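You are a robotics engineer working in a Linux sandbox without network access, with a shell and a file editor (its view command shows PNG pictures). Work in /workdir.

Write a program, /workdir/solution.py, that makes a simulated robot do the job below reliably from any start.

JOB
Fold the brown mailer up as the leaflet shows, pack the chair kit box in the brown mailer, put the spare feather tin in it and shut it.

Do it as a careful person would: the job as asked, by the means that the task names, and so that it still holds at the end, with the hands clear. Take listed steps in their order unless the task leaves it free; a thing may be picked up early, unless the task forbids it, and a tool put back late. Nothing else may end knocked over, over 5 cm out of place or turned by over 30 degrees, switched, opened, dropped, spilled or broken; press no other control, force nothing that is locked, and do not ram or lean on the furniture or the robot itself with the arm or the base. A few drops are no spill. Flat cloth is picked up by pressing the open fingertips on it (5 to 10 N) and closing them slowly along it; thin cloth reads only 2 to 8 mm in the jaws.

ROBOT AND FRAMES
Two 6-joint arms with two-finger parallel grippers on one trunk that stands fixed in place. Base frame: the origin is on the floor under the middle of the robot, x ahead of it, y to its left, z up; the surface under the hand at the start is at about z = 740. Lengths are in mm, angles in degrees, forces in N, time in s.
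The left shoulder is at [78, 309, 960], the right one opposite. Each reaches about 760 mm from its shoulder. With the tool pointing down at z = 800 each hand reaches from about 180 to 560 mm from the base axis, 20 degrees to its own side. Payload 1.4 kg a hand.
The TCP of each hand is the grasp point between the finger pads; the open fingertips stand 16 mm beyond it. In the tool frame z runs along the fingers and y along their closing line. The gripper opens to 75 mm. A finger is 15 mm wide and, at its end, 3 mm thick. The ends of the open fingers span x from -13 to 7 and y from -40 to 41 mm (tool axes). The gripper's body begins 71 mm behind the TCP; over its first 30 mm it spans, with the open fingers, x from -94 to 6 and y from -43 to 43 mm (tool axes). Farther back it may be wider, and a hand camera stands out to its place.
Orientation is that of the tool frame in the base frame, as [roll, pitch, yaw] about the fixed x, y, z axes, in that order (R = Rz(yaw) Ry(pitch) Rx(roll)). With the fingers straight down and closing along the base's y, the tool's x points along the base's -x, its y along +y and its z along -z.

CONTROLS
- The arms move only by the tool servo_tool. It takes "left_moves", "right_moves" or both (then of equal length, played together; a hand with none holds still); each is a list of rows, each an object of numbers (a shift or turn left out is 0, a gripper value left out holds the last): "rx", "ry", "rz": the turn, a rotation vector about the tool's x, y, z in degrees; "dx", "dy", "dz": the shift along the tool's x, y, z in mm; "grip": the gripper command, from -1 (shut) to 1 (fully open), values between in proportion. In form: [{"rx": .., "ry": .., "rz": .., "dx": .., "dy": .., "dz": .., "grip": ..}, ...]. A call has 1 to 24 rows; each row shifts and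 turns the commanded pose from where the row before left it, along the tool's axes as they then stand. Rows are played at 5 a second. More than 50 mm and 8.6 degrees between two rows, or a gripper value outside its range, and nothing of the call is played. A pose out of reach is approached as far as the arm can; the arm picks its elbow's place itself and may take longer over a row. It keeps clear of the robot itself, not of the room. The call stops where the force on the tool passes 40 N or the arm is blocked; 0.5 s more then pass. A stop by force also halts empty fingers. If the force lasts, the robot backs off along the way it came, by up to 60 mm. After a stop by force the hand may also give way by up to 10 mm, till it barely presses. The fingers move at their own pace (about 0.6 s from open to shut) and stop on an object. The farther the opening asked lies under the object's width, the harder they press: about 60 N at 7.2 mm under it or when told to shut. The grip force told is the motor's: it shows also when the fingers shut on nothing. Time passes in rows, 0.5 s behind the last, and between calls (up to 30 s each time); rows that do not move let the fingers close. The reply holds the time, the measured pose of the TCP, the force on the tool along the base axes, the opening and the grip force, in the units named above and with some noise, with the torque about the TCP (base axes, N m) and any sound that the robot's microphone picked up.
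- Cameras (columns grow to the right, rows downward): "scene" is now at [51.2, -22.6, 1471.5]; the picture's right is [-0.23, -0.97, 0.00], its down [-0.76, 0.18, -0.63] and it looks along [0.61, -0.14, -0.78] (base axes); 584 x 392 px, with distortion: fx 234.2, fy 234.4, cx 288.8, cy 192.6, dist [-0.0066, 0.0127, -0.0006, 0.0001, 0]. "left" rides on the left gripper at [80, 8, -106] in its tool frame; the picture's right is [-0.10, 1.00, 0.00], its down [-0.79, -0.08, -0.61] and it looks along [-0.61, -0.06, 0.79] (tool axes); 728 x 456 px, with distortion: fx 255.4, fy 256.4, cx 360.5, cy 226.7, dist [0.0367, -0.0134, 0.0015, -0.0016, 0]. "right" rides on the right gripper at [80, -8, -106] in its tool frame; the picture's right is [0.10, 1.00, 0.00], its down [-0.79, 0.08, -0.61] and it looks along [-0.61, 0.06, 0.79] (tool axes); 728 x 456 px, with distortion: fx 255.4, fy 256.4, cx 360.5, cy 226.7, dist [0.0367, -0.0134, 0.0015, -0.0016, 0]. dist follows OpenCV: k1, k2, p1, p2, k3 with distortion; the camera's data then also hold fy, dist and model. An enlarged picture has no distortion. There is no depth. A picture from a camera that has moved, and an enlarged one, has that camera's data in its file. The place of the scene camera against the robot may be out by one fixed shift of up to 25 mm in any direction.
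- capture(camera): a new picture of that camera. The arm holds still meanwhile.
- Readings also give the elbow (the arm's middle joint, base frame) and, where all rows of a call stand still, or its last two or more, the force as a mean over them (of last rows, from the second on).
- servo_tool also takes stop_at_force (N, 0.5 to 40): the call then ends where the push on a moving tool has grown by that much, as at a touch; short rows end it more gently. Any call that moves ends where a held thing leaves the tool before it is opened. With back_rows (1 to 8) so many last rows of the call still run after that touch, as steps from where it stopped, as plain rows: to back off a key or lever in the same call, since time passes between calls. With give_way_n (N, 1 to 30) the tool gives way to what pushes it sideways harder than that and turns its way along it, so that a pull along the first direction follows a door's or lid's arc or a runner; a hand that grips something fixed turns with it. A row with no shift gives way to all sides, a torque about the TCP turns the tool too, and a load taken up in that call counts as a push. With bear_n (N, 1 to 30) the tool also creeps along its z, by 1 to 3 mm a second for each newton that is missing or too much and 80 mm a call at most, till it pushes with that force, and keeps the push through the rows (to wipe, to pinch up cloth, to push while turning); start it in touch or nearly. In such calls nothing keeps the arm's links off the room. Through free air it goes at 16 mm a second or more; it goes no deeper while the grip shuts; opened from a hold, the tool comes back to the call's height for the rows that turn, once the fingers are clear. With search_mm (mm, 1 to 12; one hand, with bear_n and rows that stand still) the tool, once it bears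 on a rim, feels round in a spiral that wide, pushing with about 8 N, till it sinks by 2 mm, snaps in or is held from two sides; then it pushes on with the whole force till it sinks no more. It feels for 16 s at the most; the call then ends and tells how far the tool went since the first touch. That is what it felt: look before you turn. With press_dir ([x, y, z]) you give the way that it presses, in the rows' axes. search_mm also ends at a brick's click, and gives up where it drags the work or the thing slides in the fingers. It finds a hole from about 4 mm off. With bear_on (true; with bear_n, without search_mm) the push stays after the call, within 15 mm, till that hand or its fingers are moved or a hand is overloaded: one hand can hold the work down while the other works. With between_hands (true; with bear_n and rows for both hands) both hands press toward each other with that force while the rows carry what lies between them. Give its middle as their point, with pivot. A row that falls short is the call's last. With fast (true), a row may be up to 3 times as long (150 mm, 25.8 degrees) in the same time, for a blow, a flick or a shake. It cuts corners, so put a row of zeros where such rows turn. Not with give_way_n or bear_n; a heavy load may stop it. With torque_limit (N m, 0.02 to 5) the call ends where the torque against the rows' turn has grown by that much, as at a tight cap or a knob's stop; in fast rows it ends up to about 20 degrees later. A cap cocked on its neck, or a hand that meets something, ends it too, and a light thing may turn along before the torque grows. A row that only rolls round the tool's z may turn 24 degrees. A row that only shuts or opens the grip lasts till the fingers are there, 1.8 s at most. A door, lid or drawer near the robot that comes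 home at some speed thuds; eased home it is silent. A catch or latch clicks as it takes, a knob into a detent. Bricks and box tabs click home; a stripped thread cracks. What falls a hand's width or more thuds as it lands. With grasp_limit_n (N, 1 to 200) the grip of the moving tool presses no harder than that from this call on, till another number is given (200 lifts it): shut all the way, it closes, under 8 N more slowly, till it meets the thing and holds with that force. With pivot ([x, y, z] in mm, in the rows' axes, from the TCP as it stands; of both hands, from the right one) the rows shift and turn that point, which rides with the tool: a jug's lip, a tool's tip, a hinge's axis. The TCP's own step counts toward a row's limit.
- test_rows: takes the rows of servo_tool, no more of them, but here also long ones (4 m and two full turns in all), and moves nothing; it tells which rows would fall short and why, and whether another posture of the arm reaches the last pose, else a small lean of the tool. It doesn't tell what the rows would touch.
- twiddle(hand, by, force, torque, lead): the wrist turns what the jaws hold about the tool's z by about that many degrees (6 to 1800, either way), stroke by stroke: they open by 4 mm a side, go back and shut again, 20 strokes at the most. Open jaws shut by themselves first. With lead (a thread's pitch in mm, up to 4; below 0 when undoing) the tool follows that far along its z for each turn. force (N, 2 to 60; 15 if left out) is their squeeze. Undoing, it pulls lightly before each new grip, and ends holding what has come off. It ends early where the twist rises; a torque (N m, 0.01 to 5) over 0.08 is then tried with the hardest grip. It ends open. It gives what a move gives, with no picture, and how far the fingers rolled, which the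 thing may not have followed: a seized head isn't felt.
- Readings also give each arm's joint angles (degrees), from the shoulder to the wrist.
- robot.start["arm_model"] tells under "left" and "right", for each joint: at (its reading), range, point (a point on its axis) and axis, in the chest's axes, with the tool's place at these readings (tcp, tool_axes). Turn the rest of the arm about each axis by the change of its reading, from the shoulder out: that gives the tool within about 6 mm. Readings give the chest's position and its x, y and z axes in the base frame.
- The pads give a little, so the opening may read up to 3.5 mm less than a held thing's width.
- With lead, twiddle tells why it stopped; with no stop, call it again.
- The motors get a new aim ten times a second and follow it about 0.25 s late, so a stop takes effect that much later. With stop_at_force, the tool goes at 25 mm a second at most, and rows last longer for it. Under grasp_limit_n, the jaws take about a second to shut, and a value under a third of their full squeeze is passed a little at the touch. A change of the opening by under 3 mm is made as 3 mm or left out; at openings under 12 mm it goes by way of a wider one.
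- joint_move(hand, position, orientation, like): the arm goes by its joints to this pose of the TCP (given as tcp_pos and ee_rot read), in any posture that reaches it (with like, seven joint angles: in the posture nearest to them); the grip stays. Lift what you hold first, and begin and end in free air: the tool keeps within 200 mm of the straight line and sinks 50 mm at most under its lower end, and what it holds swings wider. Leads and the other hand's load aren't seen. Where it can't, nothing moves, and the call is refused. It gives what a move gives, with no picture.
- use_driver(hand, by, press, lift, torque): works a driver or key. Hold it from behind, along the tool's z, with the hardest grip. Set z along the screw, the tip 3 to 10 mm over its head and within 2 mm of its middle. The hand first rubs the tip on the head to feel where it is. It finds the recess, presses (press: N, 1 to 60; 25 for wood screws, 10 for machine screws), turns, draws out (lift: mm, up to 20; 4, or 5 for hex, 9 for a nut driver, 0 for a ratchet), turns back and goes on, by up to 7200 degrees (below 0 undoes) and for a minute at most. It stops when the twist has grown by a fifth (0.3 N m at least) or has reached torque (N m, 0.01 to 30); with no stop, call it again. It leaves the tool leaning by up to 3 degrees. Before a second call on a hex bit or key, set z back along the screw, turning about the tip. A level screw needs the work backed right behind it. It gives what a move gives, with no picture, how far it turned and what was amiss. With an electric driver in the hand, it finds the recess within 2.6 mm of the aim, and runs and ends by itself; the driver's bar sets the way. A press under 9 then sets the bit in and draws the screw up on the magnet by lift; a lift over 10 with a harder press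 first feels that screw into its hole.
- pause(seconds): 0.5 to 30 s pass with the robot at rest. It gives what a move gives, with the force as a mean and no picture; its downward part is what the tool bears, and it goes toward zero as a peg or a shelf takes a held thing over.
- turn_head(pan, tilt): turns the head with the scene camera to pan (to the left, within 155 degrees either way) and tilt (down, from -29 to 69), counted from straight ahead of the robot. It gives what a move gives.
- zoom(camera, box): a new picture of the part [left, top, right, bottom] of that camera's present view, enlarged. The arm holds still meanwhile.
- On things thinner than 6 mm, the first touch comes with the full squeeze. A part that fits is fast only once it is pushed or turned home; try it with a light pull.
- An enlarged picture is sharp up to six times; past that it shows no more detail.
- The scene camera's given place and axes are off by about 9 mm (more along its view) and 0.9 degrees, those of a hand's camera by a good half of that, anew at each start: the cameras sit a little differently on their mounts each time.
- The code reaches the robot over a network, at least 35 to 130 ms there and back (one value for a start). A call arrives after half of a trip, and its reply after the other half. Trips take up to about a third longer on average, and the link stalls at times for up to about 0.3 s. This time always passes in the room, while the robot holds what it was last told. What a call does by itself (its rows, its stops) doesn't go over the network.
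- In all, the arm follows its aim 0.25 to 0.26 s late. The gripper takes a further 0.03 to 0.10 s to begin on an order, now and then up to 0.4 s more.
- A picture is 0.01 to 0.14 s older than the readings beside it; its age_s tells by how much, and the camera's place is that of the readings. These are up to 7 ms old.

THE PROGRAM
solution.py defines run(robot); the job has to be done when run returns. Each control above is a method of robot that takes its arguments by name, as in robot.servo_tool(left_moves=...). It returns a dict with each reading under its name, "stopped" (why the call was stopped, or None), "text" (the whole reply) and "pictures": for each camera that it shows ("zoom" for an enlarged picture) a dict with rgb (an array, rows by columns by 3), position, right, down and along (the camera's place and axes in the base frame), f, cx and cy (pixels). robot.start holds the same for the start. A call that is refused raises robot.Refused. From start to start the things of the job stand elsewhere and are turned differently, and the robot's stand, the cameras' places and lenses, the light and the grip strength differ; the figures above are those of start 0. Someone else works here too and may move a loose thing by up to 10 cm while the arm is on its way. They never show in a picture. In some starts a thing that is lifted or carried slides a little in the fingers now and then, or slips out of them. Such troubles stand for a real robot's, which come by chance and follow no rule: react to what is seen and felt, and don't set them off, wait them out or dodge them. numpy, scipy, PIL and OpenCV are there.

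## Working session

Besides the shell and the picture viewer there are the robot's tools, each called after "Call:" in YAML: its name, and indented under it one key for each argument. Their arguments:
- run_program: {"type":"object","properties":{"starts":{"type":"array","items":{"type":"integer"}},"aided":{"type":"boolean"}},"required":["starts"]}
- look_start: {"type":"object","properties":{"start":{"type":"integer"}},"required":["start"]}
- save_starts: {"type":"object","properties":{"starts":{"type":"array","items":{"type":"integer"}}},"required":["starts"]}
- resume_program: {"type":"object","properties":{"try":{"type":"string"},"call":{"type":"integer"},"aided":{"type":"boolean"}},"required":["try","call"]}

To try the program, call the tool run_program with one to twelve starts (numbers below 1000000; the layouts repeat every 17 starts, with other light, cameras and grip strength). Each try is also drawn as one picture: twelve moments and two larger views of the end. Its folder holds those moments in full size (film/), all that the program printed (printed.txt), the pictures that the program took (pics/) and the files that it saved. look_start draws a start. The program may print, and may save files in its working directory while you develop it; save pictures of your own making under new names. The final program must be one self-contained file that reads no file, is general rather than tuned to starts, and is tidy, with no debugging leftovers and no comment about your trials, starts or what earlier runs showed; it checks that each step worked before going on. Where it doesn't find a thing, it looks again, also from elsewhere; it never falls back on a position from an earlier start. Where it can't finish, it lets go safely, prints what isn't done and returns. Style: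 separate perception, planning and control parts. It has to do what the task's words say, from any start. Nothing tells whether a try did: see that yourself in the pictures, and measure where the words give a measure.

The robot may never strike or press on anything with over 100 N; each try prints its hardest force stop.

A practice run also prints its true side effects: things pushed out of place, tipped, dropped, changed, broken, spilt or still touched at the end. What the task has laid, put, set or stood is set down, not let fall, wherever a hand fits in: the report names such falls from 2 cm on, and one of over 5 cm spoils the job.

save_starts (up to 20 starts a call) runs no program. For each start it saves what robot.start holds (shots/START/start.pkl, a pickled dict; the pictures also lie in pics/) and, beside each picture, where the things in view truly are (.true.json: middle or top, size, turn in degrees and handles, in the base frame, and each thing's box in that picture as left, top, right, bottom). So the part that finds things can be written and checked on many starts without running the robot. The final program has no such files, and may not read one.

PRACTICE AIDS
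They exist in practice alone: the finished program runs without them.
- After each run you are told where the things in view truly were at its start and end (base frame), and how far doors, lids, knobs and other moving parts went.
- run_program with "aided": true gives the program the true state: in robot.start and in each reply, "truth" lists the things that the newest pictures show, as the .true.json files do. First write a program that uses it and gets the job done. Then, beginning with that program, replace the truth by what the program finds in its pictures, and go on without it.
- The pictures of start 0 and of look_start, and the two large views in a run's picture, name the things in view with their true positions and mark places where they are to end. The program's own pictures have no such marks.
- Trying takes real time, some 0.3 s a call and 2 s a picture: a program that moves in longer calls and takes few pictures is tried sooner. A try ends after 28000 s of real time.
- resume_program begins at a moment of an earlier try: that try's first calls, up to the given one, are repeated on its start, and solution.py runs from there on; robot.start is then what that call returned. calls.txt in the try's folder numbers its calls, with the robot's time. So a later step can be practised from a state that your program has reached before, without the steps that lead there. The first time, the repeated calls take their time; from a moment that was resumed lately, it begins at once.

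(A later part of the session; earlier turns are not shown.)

Call:
resume_program:
  try: "089_start5"
  call: 381
  aided: true

```text
start 5: the program crashed; ended at 563 s after 32 calls; force stops 0; side effects: none; picture: runs/090_start5/film.png
truly, at the start (base frame, mm): brown mailer middle [333.0, -86.0, 741.0], turned -104.0 degrees; chair kit box middle [415.0, 236.0, 751.0], turned 153.0 degrees; brown mailer inside top [337.0, -87.0, 743.0], turned -104.0 degrees; spare feather tin middle [224.0, 109.0, 749.0], turned 68.0 degrees; brown mailer front wall middle [252.0, -66.0, 741.0], turned to 0.0 degrees (shut 90.0, open 0.0); brown mailer back wall middle [415.0, -107.0, 741.0], turned to -0.0 degrees (shut 90.0, open 0.0); brown mailer left inner wall middle [384.0, 114.0, 741.0], turned to -0.0 degrees (shut 90.0, open 0.0); brown mailer right outer wall middle [300.0, -218.0, 741.0], turned to -0.0 degrees (shut 90.0, open 0.0); brown mailer right front ear middle [223.0, -185.0, 741.0], turned to -0.0 degrees (shut 90.0, open 0.0); brown mailer right back ear middle [383.0, -225.0, 741.0], turned to 0.0 degrees (shut 90.0, open 0.0); brown mailer left wall top middle [375.0, 81.0, 741.0], turned to -0.0 degrees (shut 90.0, open 0.0); brown mailer right wall top middle [291.0, -253.0, 741.0], turned to -0.0 degrees (shut 90.0, open 0.0); brown mailer left outer wall middle [366.0, 46.0, 741.0], turned to -0.0 degrees (shut 90.0, open 0.0); brown mailer left front ear middle [283.0, 53.0, 741.0], turned to -0.0 degrees (shut 90.0, open 0.0); brown mailer left back ear middle [443.0, 13.0, 741.0], turned to 0.0 degrees (shut 90.0, open 0.0); brown mailer lid middle [495.0, -127.0, 741.0], turned to -0.0 degrees (shut 90.0, open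 0.0)
truly, at the end (base frame, mm): brown mailer middle [370.0, -91.0, 741.0], turned -73.0 degrees; chair kit box middle [376.0, -116.0, 754.0], turned 106.0 degrees; brown mailer inside top [374.0, -90.0, 743.0], turned -73.0 degrees; spare feather tin middle [354.0, -40.0, 752.0], turned 37.0 degrees; brown mailer left wall top middle [341.0, 5.0, 807.0], turned to 82.5 degrees (shut 90.0, open 0.0); brown mailer left inner wall middle [342.0, 1.0, 776.0], turned to 96.8 degrees (shut 90.0, open 0.0); brown mailer front wall middle [321.0, -106.0, 774.0], turned to 91.1 degrees (shut 90.0, open 0.0); brown mailer left outer wall middle [340.0, 8.0, 774.0], turned to 89.6 degrees (shut 90.0, open 0.0); brown mailer left lid wing middle [396.0, 9.0, 861.0], turned to 100.4 degrees (shut 90.0, open 0.0); brown mailer lid middle [442.0, -69.0, 851.0], turned to -23.7 degrees (shut 90.0, open 0.0); brown mailer back wall middle [420.0, -76.0, 774.0], turned to 88.0 degrees (shut 90.0, open 0.0); brown mailer left back ear middle [411.0, 30.0, 772.0], turned to -79.4 degrees (shut 90.0, open 0.0); brown mailer tuck flap middle [444.0, -68.0, 918.0], turned to 67.3 degrees (shut 90.0, open 0.0); brown mailer right wall top middle [399.0, -187.0, 807.0], turned to 82.5 degrees (shut 90.0, open 0.0); brown mailer right front ear middle [372.0, -195.0, 772.0], turned to 89.5 degrees (shut 90.0, open 0.0); brown mailer right inner wall middle [398.0, -183.0, 776.0], turned to 96.8 degrees (shut 90.0, open 0.0)
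truly, parts that move: brown mailer front wall turns from 90 (shut) to 0 (open) degrees: 0 at the start, 0 to 91.2 on the way, 91.1 at the end; brown mailer back wall turns from 90 (shut) to 0 (open) degrees: -0 at the start, -0 to 91.2 on the way, 88 at the end; brown mailer left inner wall turns from 90 (shut) to 0 (open) degrees: -0 at the start, -0 to 97 on the way, 96.8 at the end; brown mailer right outer wall turns from 90 (shut) to 0 (open) degrees: -0 at the start, -0 to 90.3 on the way, 89.6 at the end; brown mailer right front ear turns from 90 (shut) to 0 (open) degrees: -0 at the start, -0 to 89.8 on the way, 89.5 at the end; brown mailer right back ear turns from 90 (shut) to 0 (open) degrees: 0 at the start, 0 to 89.8 on the way, 89.4 at the end; brown mailer left wall top turns from 90 (shut) to 0 (open) degrees: -0 at the start, -0 to 82.5 on the way, 82.5 at the end; brown mailer right wall top turns from 90 (shut) to 0 (open) degrees: -0 at the start, -0 to 84.4 on the way, 82.5 at the end
0 lfe=90 rwt=82 fw=90 liw=97 low=90 lwt=82 rfe=90 riw=97 row=90 rbe=89 rlwg=11 bw=88
at M[364.0, -84.0, 741.0] -73.0 t0 rlwg=12 lfe=90 fw=90 liw=97 low=90 lwt=82 rbe=89 rwt=82 bw=88 row=90 riw=97 llwg=101
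 r tip [  61.8 -133.3  116.3] cmd [  59.5 -129.8  116.7] F [ 3.6 -1.2 -0.8] w 0.0 []
w M[364.0, -84.0, 742.0] -73.0 t0 rlwg=28 lfe=90 fw=90 liw=97 low=90 lwt=82 rwt=82 rbe=90 row=90 riw=97 bw=90 llwg=101
 r tip [  34.8 -117.5  122.1] cmd [  32.  -111.1  124.8] F [ 3.5 -2.6 -1. ] w 0.0 []
w M[364.0, -84.0, 742.0] -73.0 t1 rlwg=52 fw=91 liw=97 low=90 lwt=82 rwt=82 rbe=90 row=90 riw=97 rfe=90 bw=91 llwg=100
 r tip [ 44.3 -81.6 134.2] cmd [ 41.4 -73.5 134.1] F [-0.2 -3.1  0. ] w 0.0 []
w M[364.0, -84.0, 741.0] -73.0 t0 rlwg=111 lfe=90 fw=90 liw=97 low=90 lwt=82 rwt=82 l=-23 rbe=90 tf=67 riw=97 row=90
 r tip [ 79.9 -53.2 117.2] cmd [ 81.9 -53.4 111.4] F [-5.7 -1.3  3.6] w 0.0 []
w M[364.0, -83.0, 741.0] -73.0 t0 rlwg=172 lfe=90 fw=90 liw=97 l=-31 low=90 lwt=82 tf=67 rwt=82 rbe=89 bw=86 riw=97
back M[364.0, -83.0, 741.0] -73.0 t0 lfe=90 fw=90 liw=97 low=90 lwt=82 rlwg=100 bw=88 rwt=82 llwg=100 lbe=-79 row=90 riw=97
end M[370.0, -91.0, 741.0] -73.0 t0 lwt=82 liw=97 fw=91 low=90 llwg=100 l=-24 bw=88 lbe=-79 tf=67 rwt=82 rfe=90 riw=97
Traceback (most recent call last):
  File "solution.py", line 643, in run
    drop_front(B,L);B.look('end');updM(B);B.save();shut(B,L)
                                                   ~~~~^^^^^
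  File "solution.py", line 486, in shut
    p,R,w=G[0][0];travel(B,h,p+35*Z,R,w);last=w
                  ~~~~~~^^^^^^^^^^^^^^^^
  File "solution.py", line 610, in travel
    qa=ik(h,*B.cmd[h]);C=B.tocmd(h,(np.array(p,float),R));qb=ik(h,*C);rng=np.random.default_rng(0);wm=max(w,B.r[h+'_width'])
                         ~~~~~~~^^^^^^^^^^^^^^^^^^^^^^^^^
  File "solution.py", line 130, in tocmd
    R=s.M[1]@T[1]; return cmd_of(h,(s.M[0]+s.M[1]@T[0]-R@s.pt[h],R))
                          ~~~~~~^^^^^^^^^^^^^^^^^^^^^^^^^^^^^^^^^^^^
  File "solution.py", line 116, in cmd_of
    A=true_of(h,C);C=(C[0]+T[0]-A[0],T[1]@A[1].T@C[1])
  File "solution.py", line 109, in true_of
    if q is None: raise RuntimeError('reach %s %s'%(h,T[0]))
                  ^^^^^^^^^^^^^^^^^^^^^^^^^^^^^^^^^^^^^^^^^^
RuntimeError: reach left [467.  -54.  973.3]
```

```bash
cd /workdir; ls; ls work; cat work/mk.sh; wc -l work/*.py
```

```text
pics
runs
shots
solution.py
start0
work
base.py
bodyS.pkl
cal.py
cal5.pkl
e1.py
fast.py
geom.py
kin.py
l.txt
last.sh
lib.py
m1.png
m2.png
mk.sh
mont.py
plot.py
r.txt
rect_raw.png
t.py
vis.py
z.sh
cd /workdir; cat work/base.py work/cal.py > work/lib.py; (cat work/lib.py; tail -n +2 work/fast.py; cat work/e1.py) > solution.py; python3 -c "import ast;ast.parse(open('solution.py').read())"
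  100 work/base.py
  393 work/cal.py
    5 work/e1.py
  146 work/fast.py
  122 work/geom.py
   24 work/kin.py
  493 work/lib.py
   15 work/mont.py
   14 work/plot.py
    3 work/t.py
   52 work/vis.py
 1367 total
```

```bash
cd /workdir; cat work/base.py; cat work/fast.py
```

```text
import numpy as np, cv2, pickle
from scipy.spatial.transform import Rotation as Rot
np.set_printoptions(precision=1,suppress=True,linewidth=170)
def unit(v):
    v=np.asarray(v,float); return v/np.linalg.norm(v)
def rot(axis,deg): return Rot.from_rotvec(unit(axis)*np.radians(deg)).as_matrix()
def rpy(a): return Rot.from_euler('xyz',a,degrees=True).as_matrix()
def rvec(R): return np.degrees(Rot.from_matrix(R).as_rotvec())
def frame(z,x):
    z=unit(z); x=np.asarray(x,float); x=unit(x-z*(x@z)); return np.c_[x,np.cross(z,x),z]
X,Y,Z=np.eye(3)
DOWN=frame(-Z,-X)
SIDE={'left':1,'right':-1}
LIM=np.array([[-148,173],[-88,118],[2,175],[-88,88],[2,178],[-118,118]],float)
def fk(h,q,full=False):
    s=SIDE[h]
    R1=rot(Z,-s*q[0]); p2=np.array([60,300*s,960.])+R1@[20,0,0]
    R2=R1@rot(Y,q[1]); p3=p2+R2@[0,0,264]
    R3=R2@rot(Y,q[2]-90); p4=p3+R3@[245,0,60]
    R4=R3@rot(Y,q[3]); p5=p4+R4@[74,0,0]
    R5=R4@rot(Z,s*(q[4]-90)); R6=R5@rot(X,-s*q[5]); R=R6@np.array([[0,0,1],[0,1,0],[-1,0,0.]])
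    p=p5+R@[44,0,166.3]
    if full: return p,R,np.array([[60,300*s,960.],p2,p3,p4,p5,p5]),np.array([-s*Z,R1@Y,R1@Y,R1@Y,s*R4@Z,-s*R5@X])
    return p,R
def ik(h,p,R):
    s=SIDE[h]; W=p-R@[44,0,166.3]-[60,300*s,960.]
    a=np.degrees(np.arctan2(W[1],W[0])); R1=rot(Z,a); z=R1.T@R[:,2]
    yaw=np.degrees(np.arcsin(np.clip(z[1],-1,1))); th=np.degrees(np.arctan2(-z[2],z[0]))
    r=np.hypot(W[0],W[1])-20-74*np.cos(np.radians(th)); zz=W[2]+74*np.sin(np.radians(th))
    d=np.hypot(r,zz); L1=264; L2=np.hypot(245,60)
    if d>L1+L2-1: return None
    e=np.degrees(np.arccos((L1*L1+L2*L2-d*d)/(2*L1*L2))); b=np.degrees(np.arccos((L1*L1+d*d-L2*L2)/(2*L1*d)))
    q2=np.degrees(np.arctan2(r,zz))-b; q3=180-e+np.degrees(np.arctan2(60,245)); q4=th-q2-(q3-90)
    q4=(q4+180)%360-180
    R5=R1@rot(Y,th)@rot(Z,yaw); M=R5.T@R@np.array([[0,0,1],[0,1,0],[-1,0,0.]]).T
    q6=-s*np.degrees(np.arctan2(M[2,1],M[1,1]))
    return np.array([-s*a,q2,q3,q4,90+s*yaw,q6])
def margin(h,p,R):
    q=ik(h,p,R)
    return -99 if q is None else min((q-LIM[:,0]).min(),(LIM[:,1]-q).min())
def joints(r,h): return np.array(r[h+'_joint angles'])[[0,1,3,4,5,6]]
def pose(r,h): return np.array(r[h+'_tcp_pos']),rpy(r[h+'_ee_rot'])
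def interp(a,b,step=30,turn=7,n=None):
    v=rvec(a[1].T@b[1])
    n=n or max(1,int(np.ceil(max(np.linalg.norm(b[0]-a[0])/step,np.linalg.norm(v)/turn))))
    return [(a[0]+(b[0]-a[0])*k/n,a[1]@Rot.from_rotvec(np.radians(v)*k/n).as_matrix()) for k in range(1,n+1)]
def rows(a,path,grip=None):
    out=[]
    for b in path:
        d=a[1].T@(b[0]-a[0]); v=rvec(a[1].T@b[1])
        r=dict(zip(['dx','dy','dz','rx','ry','rz'],map(float,np.r_[d,v])))
        if grip is not None: r['grip']=grip
        out.append(r); a=b
    return out
def project(pic,P):
    Q=(np.atleast_2d(P)-pic['position'])@np.array([pic['right'],pic['down'],pic['along']]).T
    x,y=Q[:,0]/Q[:,2],Q[:,1]/Q[:,2]
    k1,k2,p1,p2,k3=pic.get('dist',[0]*5); r2=x*x+y*y; s=1+k1*r2+k2*r2*r2+k3*r2**3
    return np.c_[pic['cx']+pic['f']*(x*s+2*p1*x*y+p2*(r2+2*x*x)),pic['cy']+pic.get('fy',pic['f'])*(y*s+p1*(r2+2*y*y)+2*p2*x*y)]
def euler(R): return Rot.from_matrix(R).as_euler('xyz',degrees=True).tolist()
STD={h+'_'+k for h in SIDE for k in ['tcp_pos','ee_rot','force','ft_torque','width','gripper_force','joint angles','elbow','mean force']}|{'time_s','chest position','chest axes','head pan, tilt'}
class Bot:
    def __init__(s,robot):
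        s.robot=robot; s.r=robot.start
        if 'left_tcp_pos' not in s.r: s.r=robot.pause(seconds=.5)
        s.cmd={h:pose(s.r,h) for h in SIDE}; s.log=[]; s.trace=[]
    def play(s,paths,grip={},**kw):
        n=max(len(p) for p in paths.values())
        for i in range(0,n,24):
            args={}
            for h,p in paths.items():
                p=(list(p)+[p[-1]]*n)[:n][i:i+24]
                args[h+'_moves']=rows(s.cmd[h],p,grip.get(h)); s.cmd[h]=p[-1]
            s.r=s.robot.servo_tool(**args,**kw)
            s.trace.append((dict(s.cmd),{k:v for k,v in s.r.items() if k not in('pictures','truth')}))
            for l in s.r['text'].split('\n'):
                if l.split(':')[0] not in STD and 'stops so far' not in l and 'allow a turn' not in l and not l.startswith('truth'): print('  >>',l[:200])
            if 'out of reach' in s.r['text']: s.save(); raise SystemExit('short')
            if s.r['stopped']:
                for h in paths: s.cmd[h]=pose(s.r,h)
                s.save(); raise SystemExit('STOP')
        return s.r
    def go(s,h,p,R=None,grip=None,step=30,turn=7,**kw):
        R=s.cmd[h][1] if R is None else R
        return s.play({h:interp(s.cmd[h],(np.array(p,float),R),step,turn)},{h:grip},**kw)
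    def gojoint(s,h,p,R,grip=None):
        q0=ik(h,*s.cmd[h]);q1=ik(h,np.array(p,float),R)
        n=1
        while True:
            path=[fk(h,q0+(q1-q0)*k/n) for k in range(n+1)]
            if all(np.linalg.norm(a[0]-b[0])<40 and np.linalg.norm(rvec(a[1].T@b[1]))<8 for a,b in zip(path,path[1:])): break
            n+=1
        return s.play({h:path[1:]},{h:grip})
    def shot(s,cam,box=None,tag=''):
        r=s.robot.capture(camera=cam) if box is None else s.robot.zoom(camera=cam,box=[float(b) for b in box])
        pic=list(r['pictures'].values())[0]
        s.log.append(dict(cam=cam,tag=tag,pic=pic,r={k:v for k,v in s.r.items() if k!='pictures'},truth=r.get('truth')))
        s.truth=r.get('truth')
        return pic
    def save(s): pickle.dump(s.log,open('log.pkl','wb')); pickle.dump(s.trace,open('trace.pkl','wb'))
from lib import *
from scipy.spatial import cKDTree, ConvexHull
from scipy import ndimage as ndi
import warnings;warnings.simplefilter('ignore')
def rect(u0,u1,v0,v1): return [(u0,v0),(u1,v0),(u1,v1),(u0,v1)]
def both(P): return P+[(u,-v) for u,v in P[::-1]]
POLY={'base':(rect(-51.5,51.5,-103.3,103.3),None,None,None),
 'fw':(rect(-116.4,-51.5,-100,100),'base',(-51.5,0,1.5),Y),'bw':(rect(51.5,116.5,-100,100),'base',(51.5,0,1.5),-Y),
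 'l':(rect(116.5,216.3,-92.3,92.3),'bw',(116.5,0,1.5),-Y),
 'tf':(both([(216.3,87.2),(251.8,87.2),(268.5,80.4),(275.3,63.9)]),'l',(216.3,0,1.5),-Y)}
for n,s in (('l',1),('r',-1)):
    m=lambda P:[(u,s*v) for u,v in P];ear=[(54.9,100),(114.5,100),(113,121.7),(98.3,146.8),(59.1,146.8),(54.9,141)]
    POLY[n+'fe']=(m([(-u,v) for u,v in ear]),'fw',(0,100*s,1.5),s*X);POLY[n+'be']=(m(ear),'bw',(0,100*s,1.5),s*X)
    POLY[n+'ow']=(m(rect(-52.8,52.8,103.3,168.4)),'base',(0,103.3*s,1.5),s*X)
    POLY[n+'wt']=(m(rect(-48.5,48.5,168.4,175.2)),n+'ow',(0,168.4*s,1.5),s*X)
    POLY[n+'iw']=(m([(-48.5,175.2),(48.5,175.2),(45.7,237.2),(10,237.2),(8.2,240.5),(-8.2,240.5),(-10,237.2),(-45.7,237.2)]),n+'wt',(0,175.2*s,1.5),s*X)
    POLY[n+'wg']=(m([(120.4,92.3),(120.4,100),(124.7,110.6),(130.4,119.5),(137.6,128.1),(147.8,137.4),(161.7,147.7),(190.1,147.7),(209.4,92.3)]),'l',(0,92.3*s,1.5),s*X)
NAMES=list(POLY)
def _sdf(P):
    im=np.ones((600,520),np.uint8);cv2.fillPoly(im,[np.round((np.array(P)+[180,300])*16).astype(np.int32)],0,shift=4);return ndi.distance_transform_edt(im).astype(np.float32)
SDF=np.array([_sdf(POLY[n][0]) for n in NAMES])
def frames(ang):
    F={}
    for n,(P,par,c,ax) in POLY.items():
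        if par is None: F[n]=(np.zeros(3),np.eye(3));continue
        t,R=F[par];Q=rot(ax,ang.get(n,0));c=np.array(c,float);F[n]=(t+R@(c-Q@c),R@Q)
    return F
def on(F,n,p): return F[n][0]+F[n][1]@np.array(p,float)
def stack(F): return np.array([F[n][0] for n in NAMES]),np.array([F[n][1] for n in NAMES])
def gaps(S,P):
    Q=(P[None]-S[0][:,None])@S[1]
    i=np.clip(Q[...,1]+300.5,0,599).astype(int);j=np.clip(Q[...,0]+180.5,0,519).astype(int)
    return np.hypot(SDF[np.arange(len(NAMES))[:,None],i,j],Q[...,2]-1.5)-1.5
def surf(V,step):
    V=np.array(V,float);out=[]
    for s in ConvexHull(V).simplices:
        a,b,c=V[s];n=int(max(np.linalg.norm(b-a),np.linalg.norm(c-a),np.linalg.norm(c-b))/step)+1
        i,j=np.mgrid[:n+1,:n+1];m=i+j<=n
        out.append(a+np.outer(i[m]/n,b-a)+np.outer(j[m]/n,c-a))
    P=np.vstack(out);return np.vstack([V,P[np.unique(np.round(P/step),axis=0,return_index=True)[1]]])
def box(x,y,z): return [(a,b,c) for a in x for b in y for c in z]
SEC=[(16,-5,2.5),(-11,-26,7),(-32,-46,15),(-43,-66,19),(-49,-93,22),(-65,-93,25)]
FING=np.vstack([surf([(x,y,z) for z,x0,t in (a,b) for x in (x0,6) for y in (0,t)],st) for a,b,st in zip(SEC,SEC[1:],(4,6,9,11,11))])
BODY=surf(box((-94,6),(-43,43),(-65,-101)),11)
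CAM={h:np.vstack([np.linspace([0,0,-121],[70,8*SIDE[h],-121],7),[[86,8*SIDE[h],-121]]]) for h in SIDE}
def shape(h,q,w):
    """points (base frame), radii, labels"""
    p,R,P,A=fk(h,q,True);a5=A[4]*SIDE[h]
    L=np.vstack([FING+[0,w/2,0],FING*[1,-1,1]-[0,w/2,0],BODY,CAM[h]])
    S=np.vstack([np.linspace(P[4]+35*a5,P[4]+80*a5,4),np.linspace(P[3]-18*A[3],P[3]+18*A[3],3),np.linspace(P[4]-10*R[:,2],P[4]+60*R[:,2],4),np.linspace(P[2],P[3],10)])
    return np.vstack([L@R.T+p,S]),np.r_[np.zeros(len(L)-8),[9]*7,21,[35]*4,[39]*3,[36]*4,[38]*10]
LAB={h:np.array(['f+']*len(FING)+['f-']*len(FING)+['body']*len(BODY)+['cam']*len(CAM[h])+['j5']*4+['j4']*3+['j6']*4+['fore']*10) for h in SIDE}
def bodygap(W,r):
    W,r=W[:-10],np.maximum(r[:-10]-6,0);q=np.c_[W[:,0]-162,np.abs(W[:,1])-431,np.abs(W[:,2]-824)-32]
    d=np.linalg.norm(np.maximum(q,0),axis=1)+np.minimum(q.max(1),0)
    c=np.hypot(np.hypot(W[:,0]-35,np.abs(W[:,1])-300),np.maximum(np.abs(W[:,2]-921)-71,0))-80
    return (np.minimum(d,c)-r).min()-4
def place(h,M,tip,R,w=0,pt=TIP):
    Rb=M[1]@R;q=ik(h,M[0]+M[1]@np.array(tip,float)-Rb@pt,Rb)
    if q is None or np.isnan(q).any(): return None
    W,r=shape(h,q,w);return q,W,(W-M[0])@M[1],r
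def other(h,M,tip,R,w=0,pt=TIP):
    q,W,P,r=place(h,M,tip,R,w,pt);return cKDTree(P[r==0]),P[r>0],r[r>0]
def othergap(O,P,r): return min((O[0].query(P[::2],distance_upper_bound=90)[0]-r[::2]).min(),(np.linalg.norm(P[::2,None]-O[1],axis=2)-r[::2,None]-O[2]).min())
def show(h,M,tip,R,ang,w=0,pt=TIP,O=None,lim=6):
    s=place(h,M,tip,R,w,pt)
    if s is None: return 'unreachable'
    q,W,P,r=s;o=['r%.0f b%.0f'%(min((q-LIM[:,0]).min(),(LIM[:,1]-q).min()),bodygap(W,r))];G=gaps(stack(frames(ang)),P)-r
    for n,g in zip(NAMES+['table'],list(G)+[P[:,2]-r]):
        for l in ('f+','f-','body','cam','j5','j4','j6','fore'):
            k=np.where(LAB[h]==l)[0];i=k[g[k].argmin()]
            if g[i]<lim:o.append('%s/%s %.0f'%(n,l,g[i])+('@%.0f'%(-(P[i]-tip)@R[:,2]) if l[1] in '+-' else ''))
    if O is not None:o.append('other %.0f'%othergap(O,P,r))
    return ' '.join(o)
def score(h,M,tip,R,S,touch,w=0,pt=TIP,O=None,cap=12):
    s=place(h,M,tip,R,w,pt)
    if s is None: return -60
    q,W,P,r=s;m=min((q-LIM[:,0]).min(),(LIM[:,1]-q).min(),(q[2]-LIM[2,0]) and 150-q[2]+8)
    if m<0: return -30+m/5
    b=bodygap(W,r)
    if b<-10: return -20+b/5
    G=np.vstack([gaps(S,P)-r,P[:,2]-r]);far=np.linalg.norm(P-tip,axis=1)
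    t=[m*1.5,b]
    for n,g in zip(NAMES+['table'],G):
        if n in touch: k=far>12;t.append((g[k]/np.minimum(far[k],60)*60).min())
        else: t.append(g.min())
    if O is not None:t.append(othergap(O,P,r)-10)
    t=np.minimum(t,cap);return t.min()+.05*(t-cap).sum()
def unturn(R):
    z=R[:,2];tl=np.degrees(np.arccos(-z[2]));az=np.degrees(np.arctan2(z[1],z[0]));Q=tool(az,tl).T@R
    return int(round(az)),int(round(tl)),int(round(np.degrees(np.arctan2(Q[1,0],Q[0,0]))))
def optimise(fs,n=500,pen=.04,seed=0,maxtilt=85):
    rng=np.random.default_rng(seed);C=[]
    while len(C)<n*6 and len(C)<20000:
        C.append(tool(rng.uniform(-180,180),np.degrees(np.arccos(rng.uniform(cosd(maxtilt),1))),rng.uniform(-180,180)))
    C=np.array(C)
    for it in range(3):
        Sc=np.array([[f(R) for R in C] for f in fs]);keep=np.unique(np.argsort(-Sc,1)[:,:250]);C,Sc=C[keep],Sc[:,keep]
        D=np.degrees(np.arccos(np.clip((np.einsum('aij,bij->ab',C,C)-1)/2,-1,1)));D=pen*D+(D/25)**2*.5
        V=Sc[0];bk=[]
        for s in Sc[1:]: T=V[:,None]-D;bk.append(T.argmax(0));V=T.max(0)+s
        i=[V.argmax()]
        for b in bk[::-1]:i.append(b[i[-1]])
        best=C[i[::-1]];sc=Sc[np.arange(len(fs)),i[::-1]]
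        C=np.array(list(best)+[Rot.from_rotvec(np.radians(rng.normal(size=3)*(10,4,0)[it])).as_matrix()@best[rng.integers(len(best))] for k in range(n)])
    return best,sc
def angs(B):
    o={}
    for t in B.truth:
        n=''.join(w[0] for w in t['name'].replace('brown mailer','').split())
        if 'now' in t:o[{'llw':'lwg','rlw':'rwg'}.get(n,n)]=t['now']
    return o
def tq(h,q):
    x=CAL[h];g=grav(h,q);return q+x[0]+x[1]*g+x[2]*np.tanh(g/.05)
def travel(B,h,p,R,w=0,need=14,ang=None):
    B.known=dict(getattr(B,'known',{}),**angs(B));S=stack(frames(ang or B.known));o='left' if h=='right' else 'right';t=B.tip(o)
    O=other(o,B.M,t[0],t[1],B.r[o+'_width'],B.pt[o])
    qa=ik(h,*B.cmd[h]);C=B.tocmd(h,(np.array(p,float),R));qb=ik(h,*C);rng=np.random.default_rng(0);wm=max(w,B.r[h+'_width'])
    x=CAL[h][4];Rb=Rot.from_rotvec(np.radians(x[3:])).as_matrix();c=np.array([333,-86,743.])
    def f(q):
        b=bodygap(*shape(h,q,wm));W,r=shape(h,tq(h,q),wm);P=((W-c)@Rb.T+c+x[:3]-B.M[0])@B.M[1]
        return min((gaps(S,P)-r).min(),(P[:,2]-r).min(),othergap(O,P,r)-15,b+need-4)
    da,db=f(qa),f(qb)
    def ok(a,b):
        n=int(np.abs(a-b).max()/3)+2
        for k in rng.permutation(n-1)+1:
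            q=a+(b-a)*k/n
            if f(q)<min(need,da-2+np.abs(q-qa).max()*.3,db-2+np.abs(q-qb).max()*.3):return False
        return True
    via=[]
    if not ok(qa,qb):
        A,Bq=[],[]
        for i in range(900):
            v=np.clip(qa+(qb-qa)*rng.random()+rng.normal(size=6)*(5+i/16),LIM[:,0]+3,LIM[:,1]-3)
            if f(v)<need: continue
            a,b=ok(qa,v),ok(v,qb)
            if a and b: via=[v];break
            if a: A.append(v);via=next(([v,u] for u in Bq[-6:] if ok(v,u)),[])
            if b: Bq.append(v);via=next(([u,v] for u in A[-6:] if ok(u,v)),[])
            if via: break
        else: B.save();raise SystemExit('no path %.0f %.0f'%(da,db))
    for q in via+[qb]:B.gojoint(h,*fk(h,q),grip=gval(w))
def tipoff(R,m): return 2.5*abs(R[:,1]@m)+5.5*abs(R[:,0]@m)
def pushpt(ang,n,p,R,face=-1):
    """tip against the outer (face=-1) or inner (+1) face of panel n at blank point p"""
    F=frames(ang);m=-face*F[n][1][:,2];return on(F,n,(p[0],p[1],1.5))-m*(1.5+tipoff(R,m)),m
```

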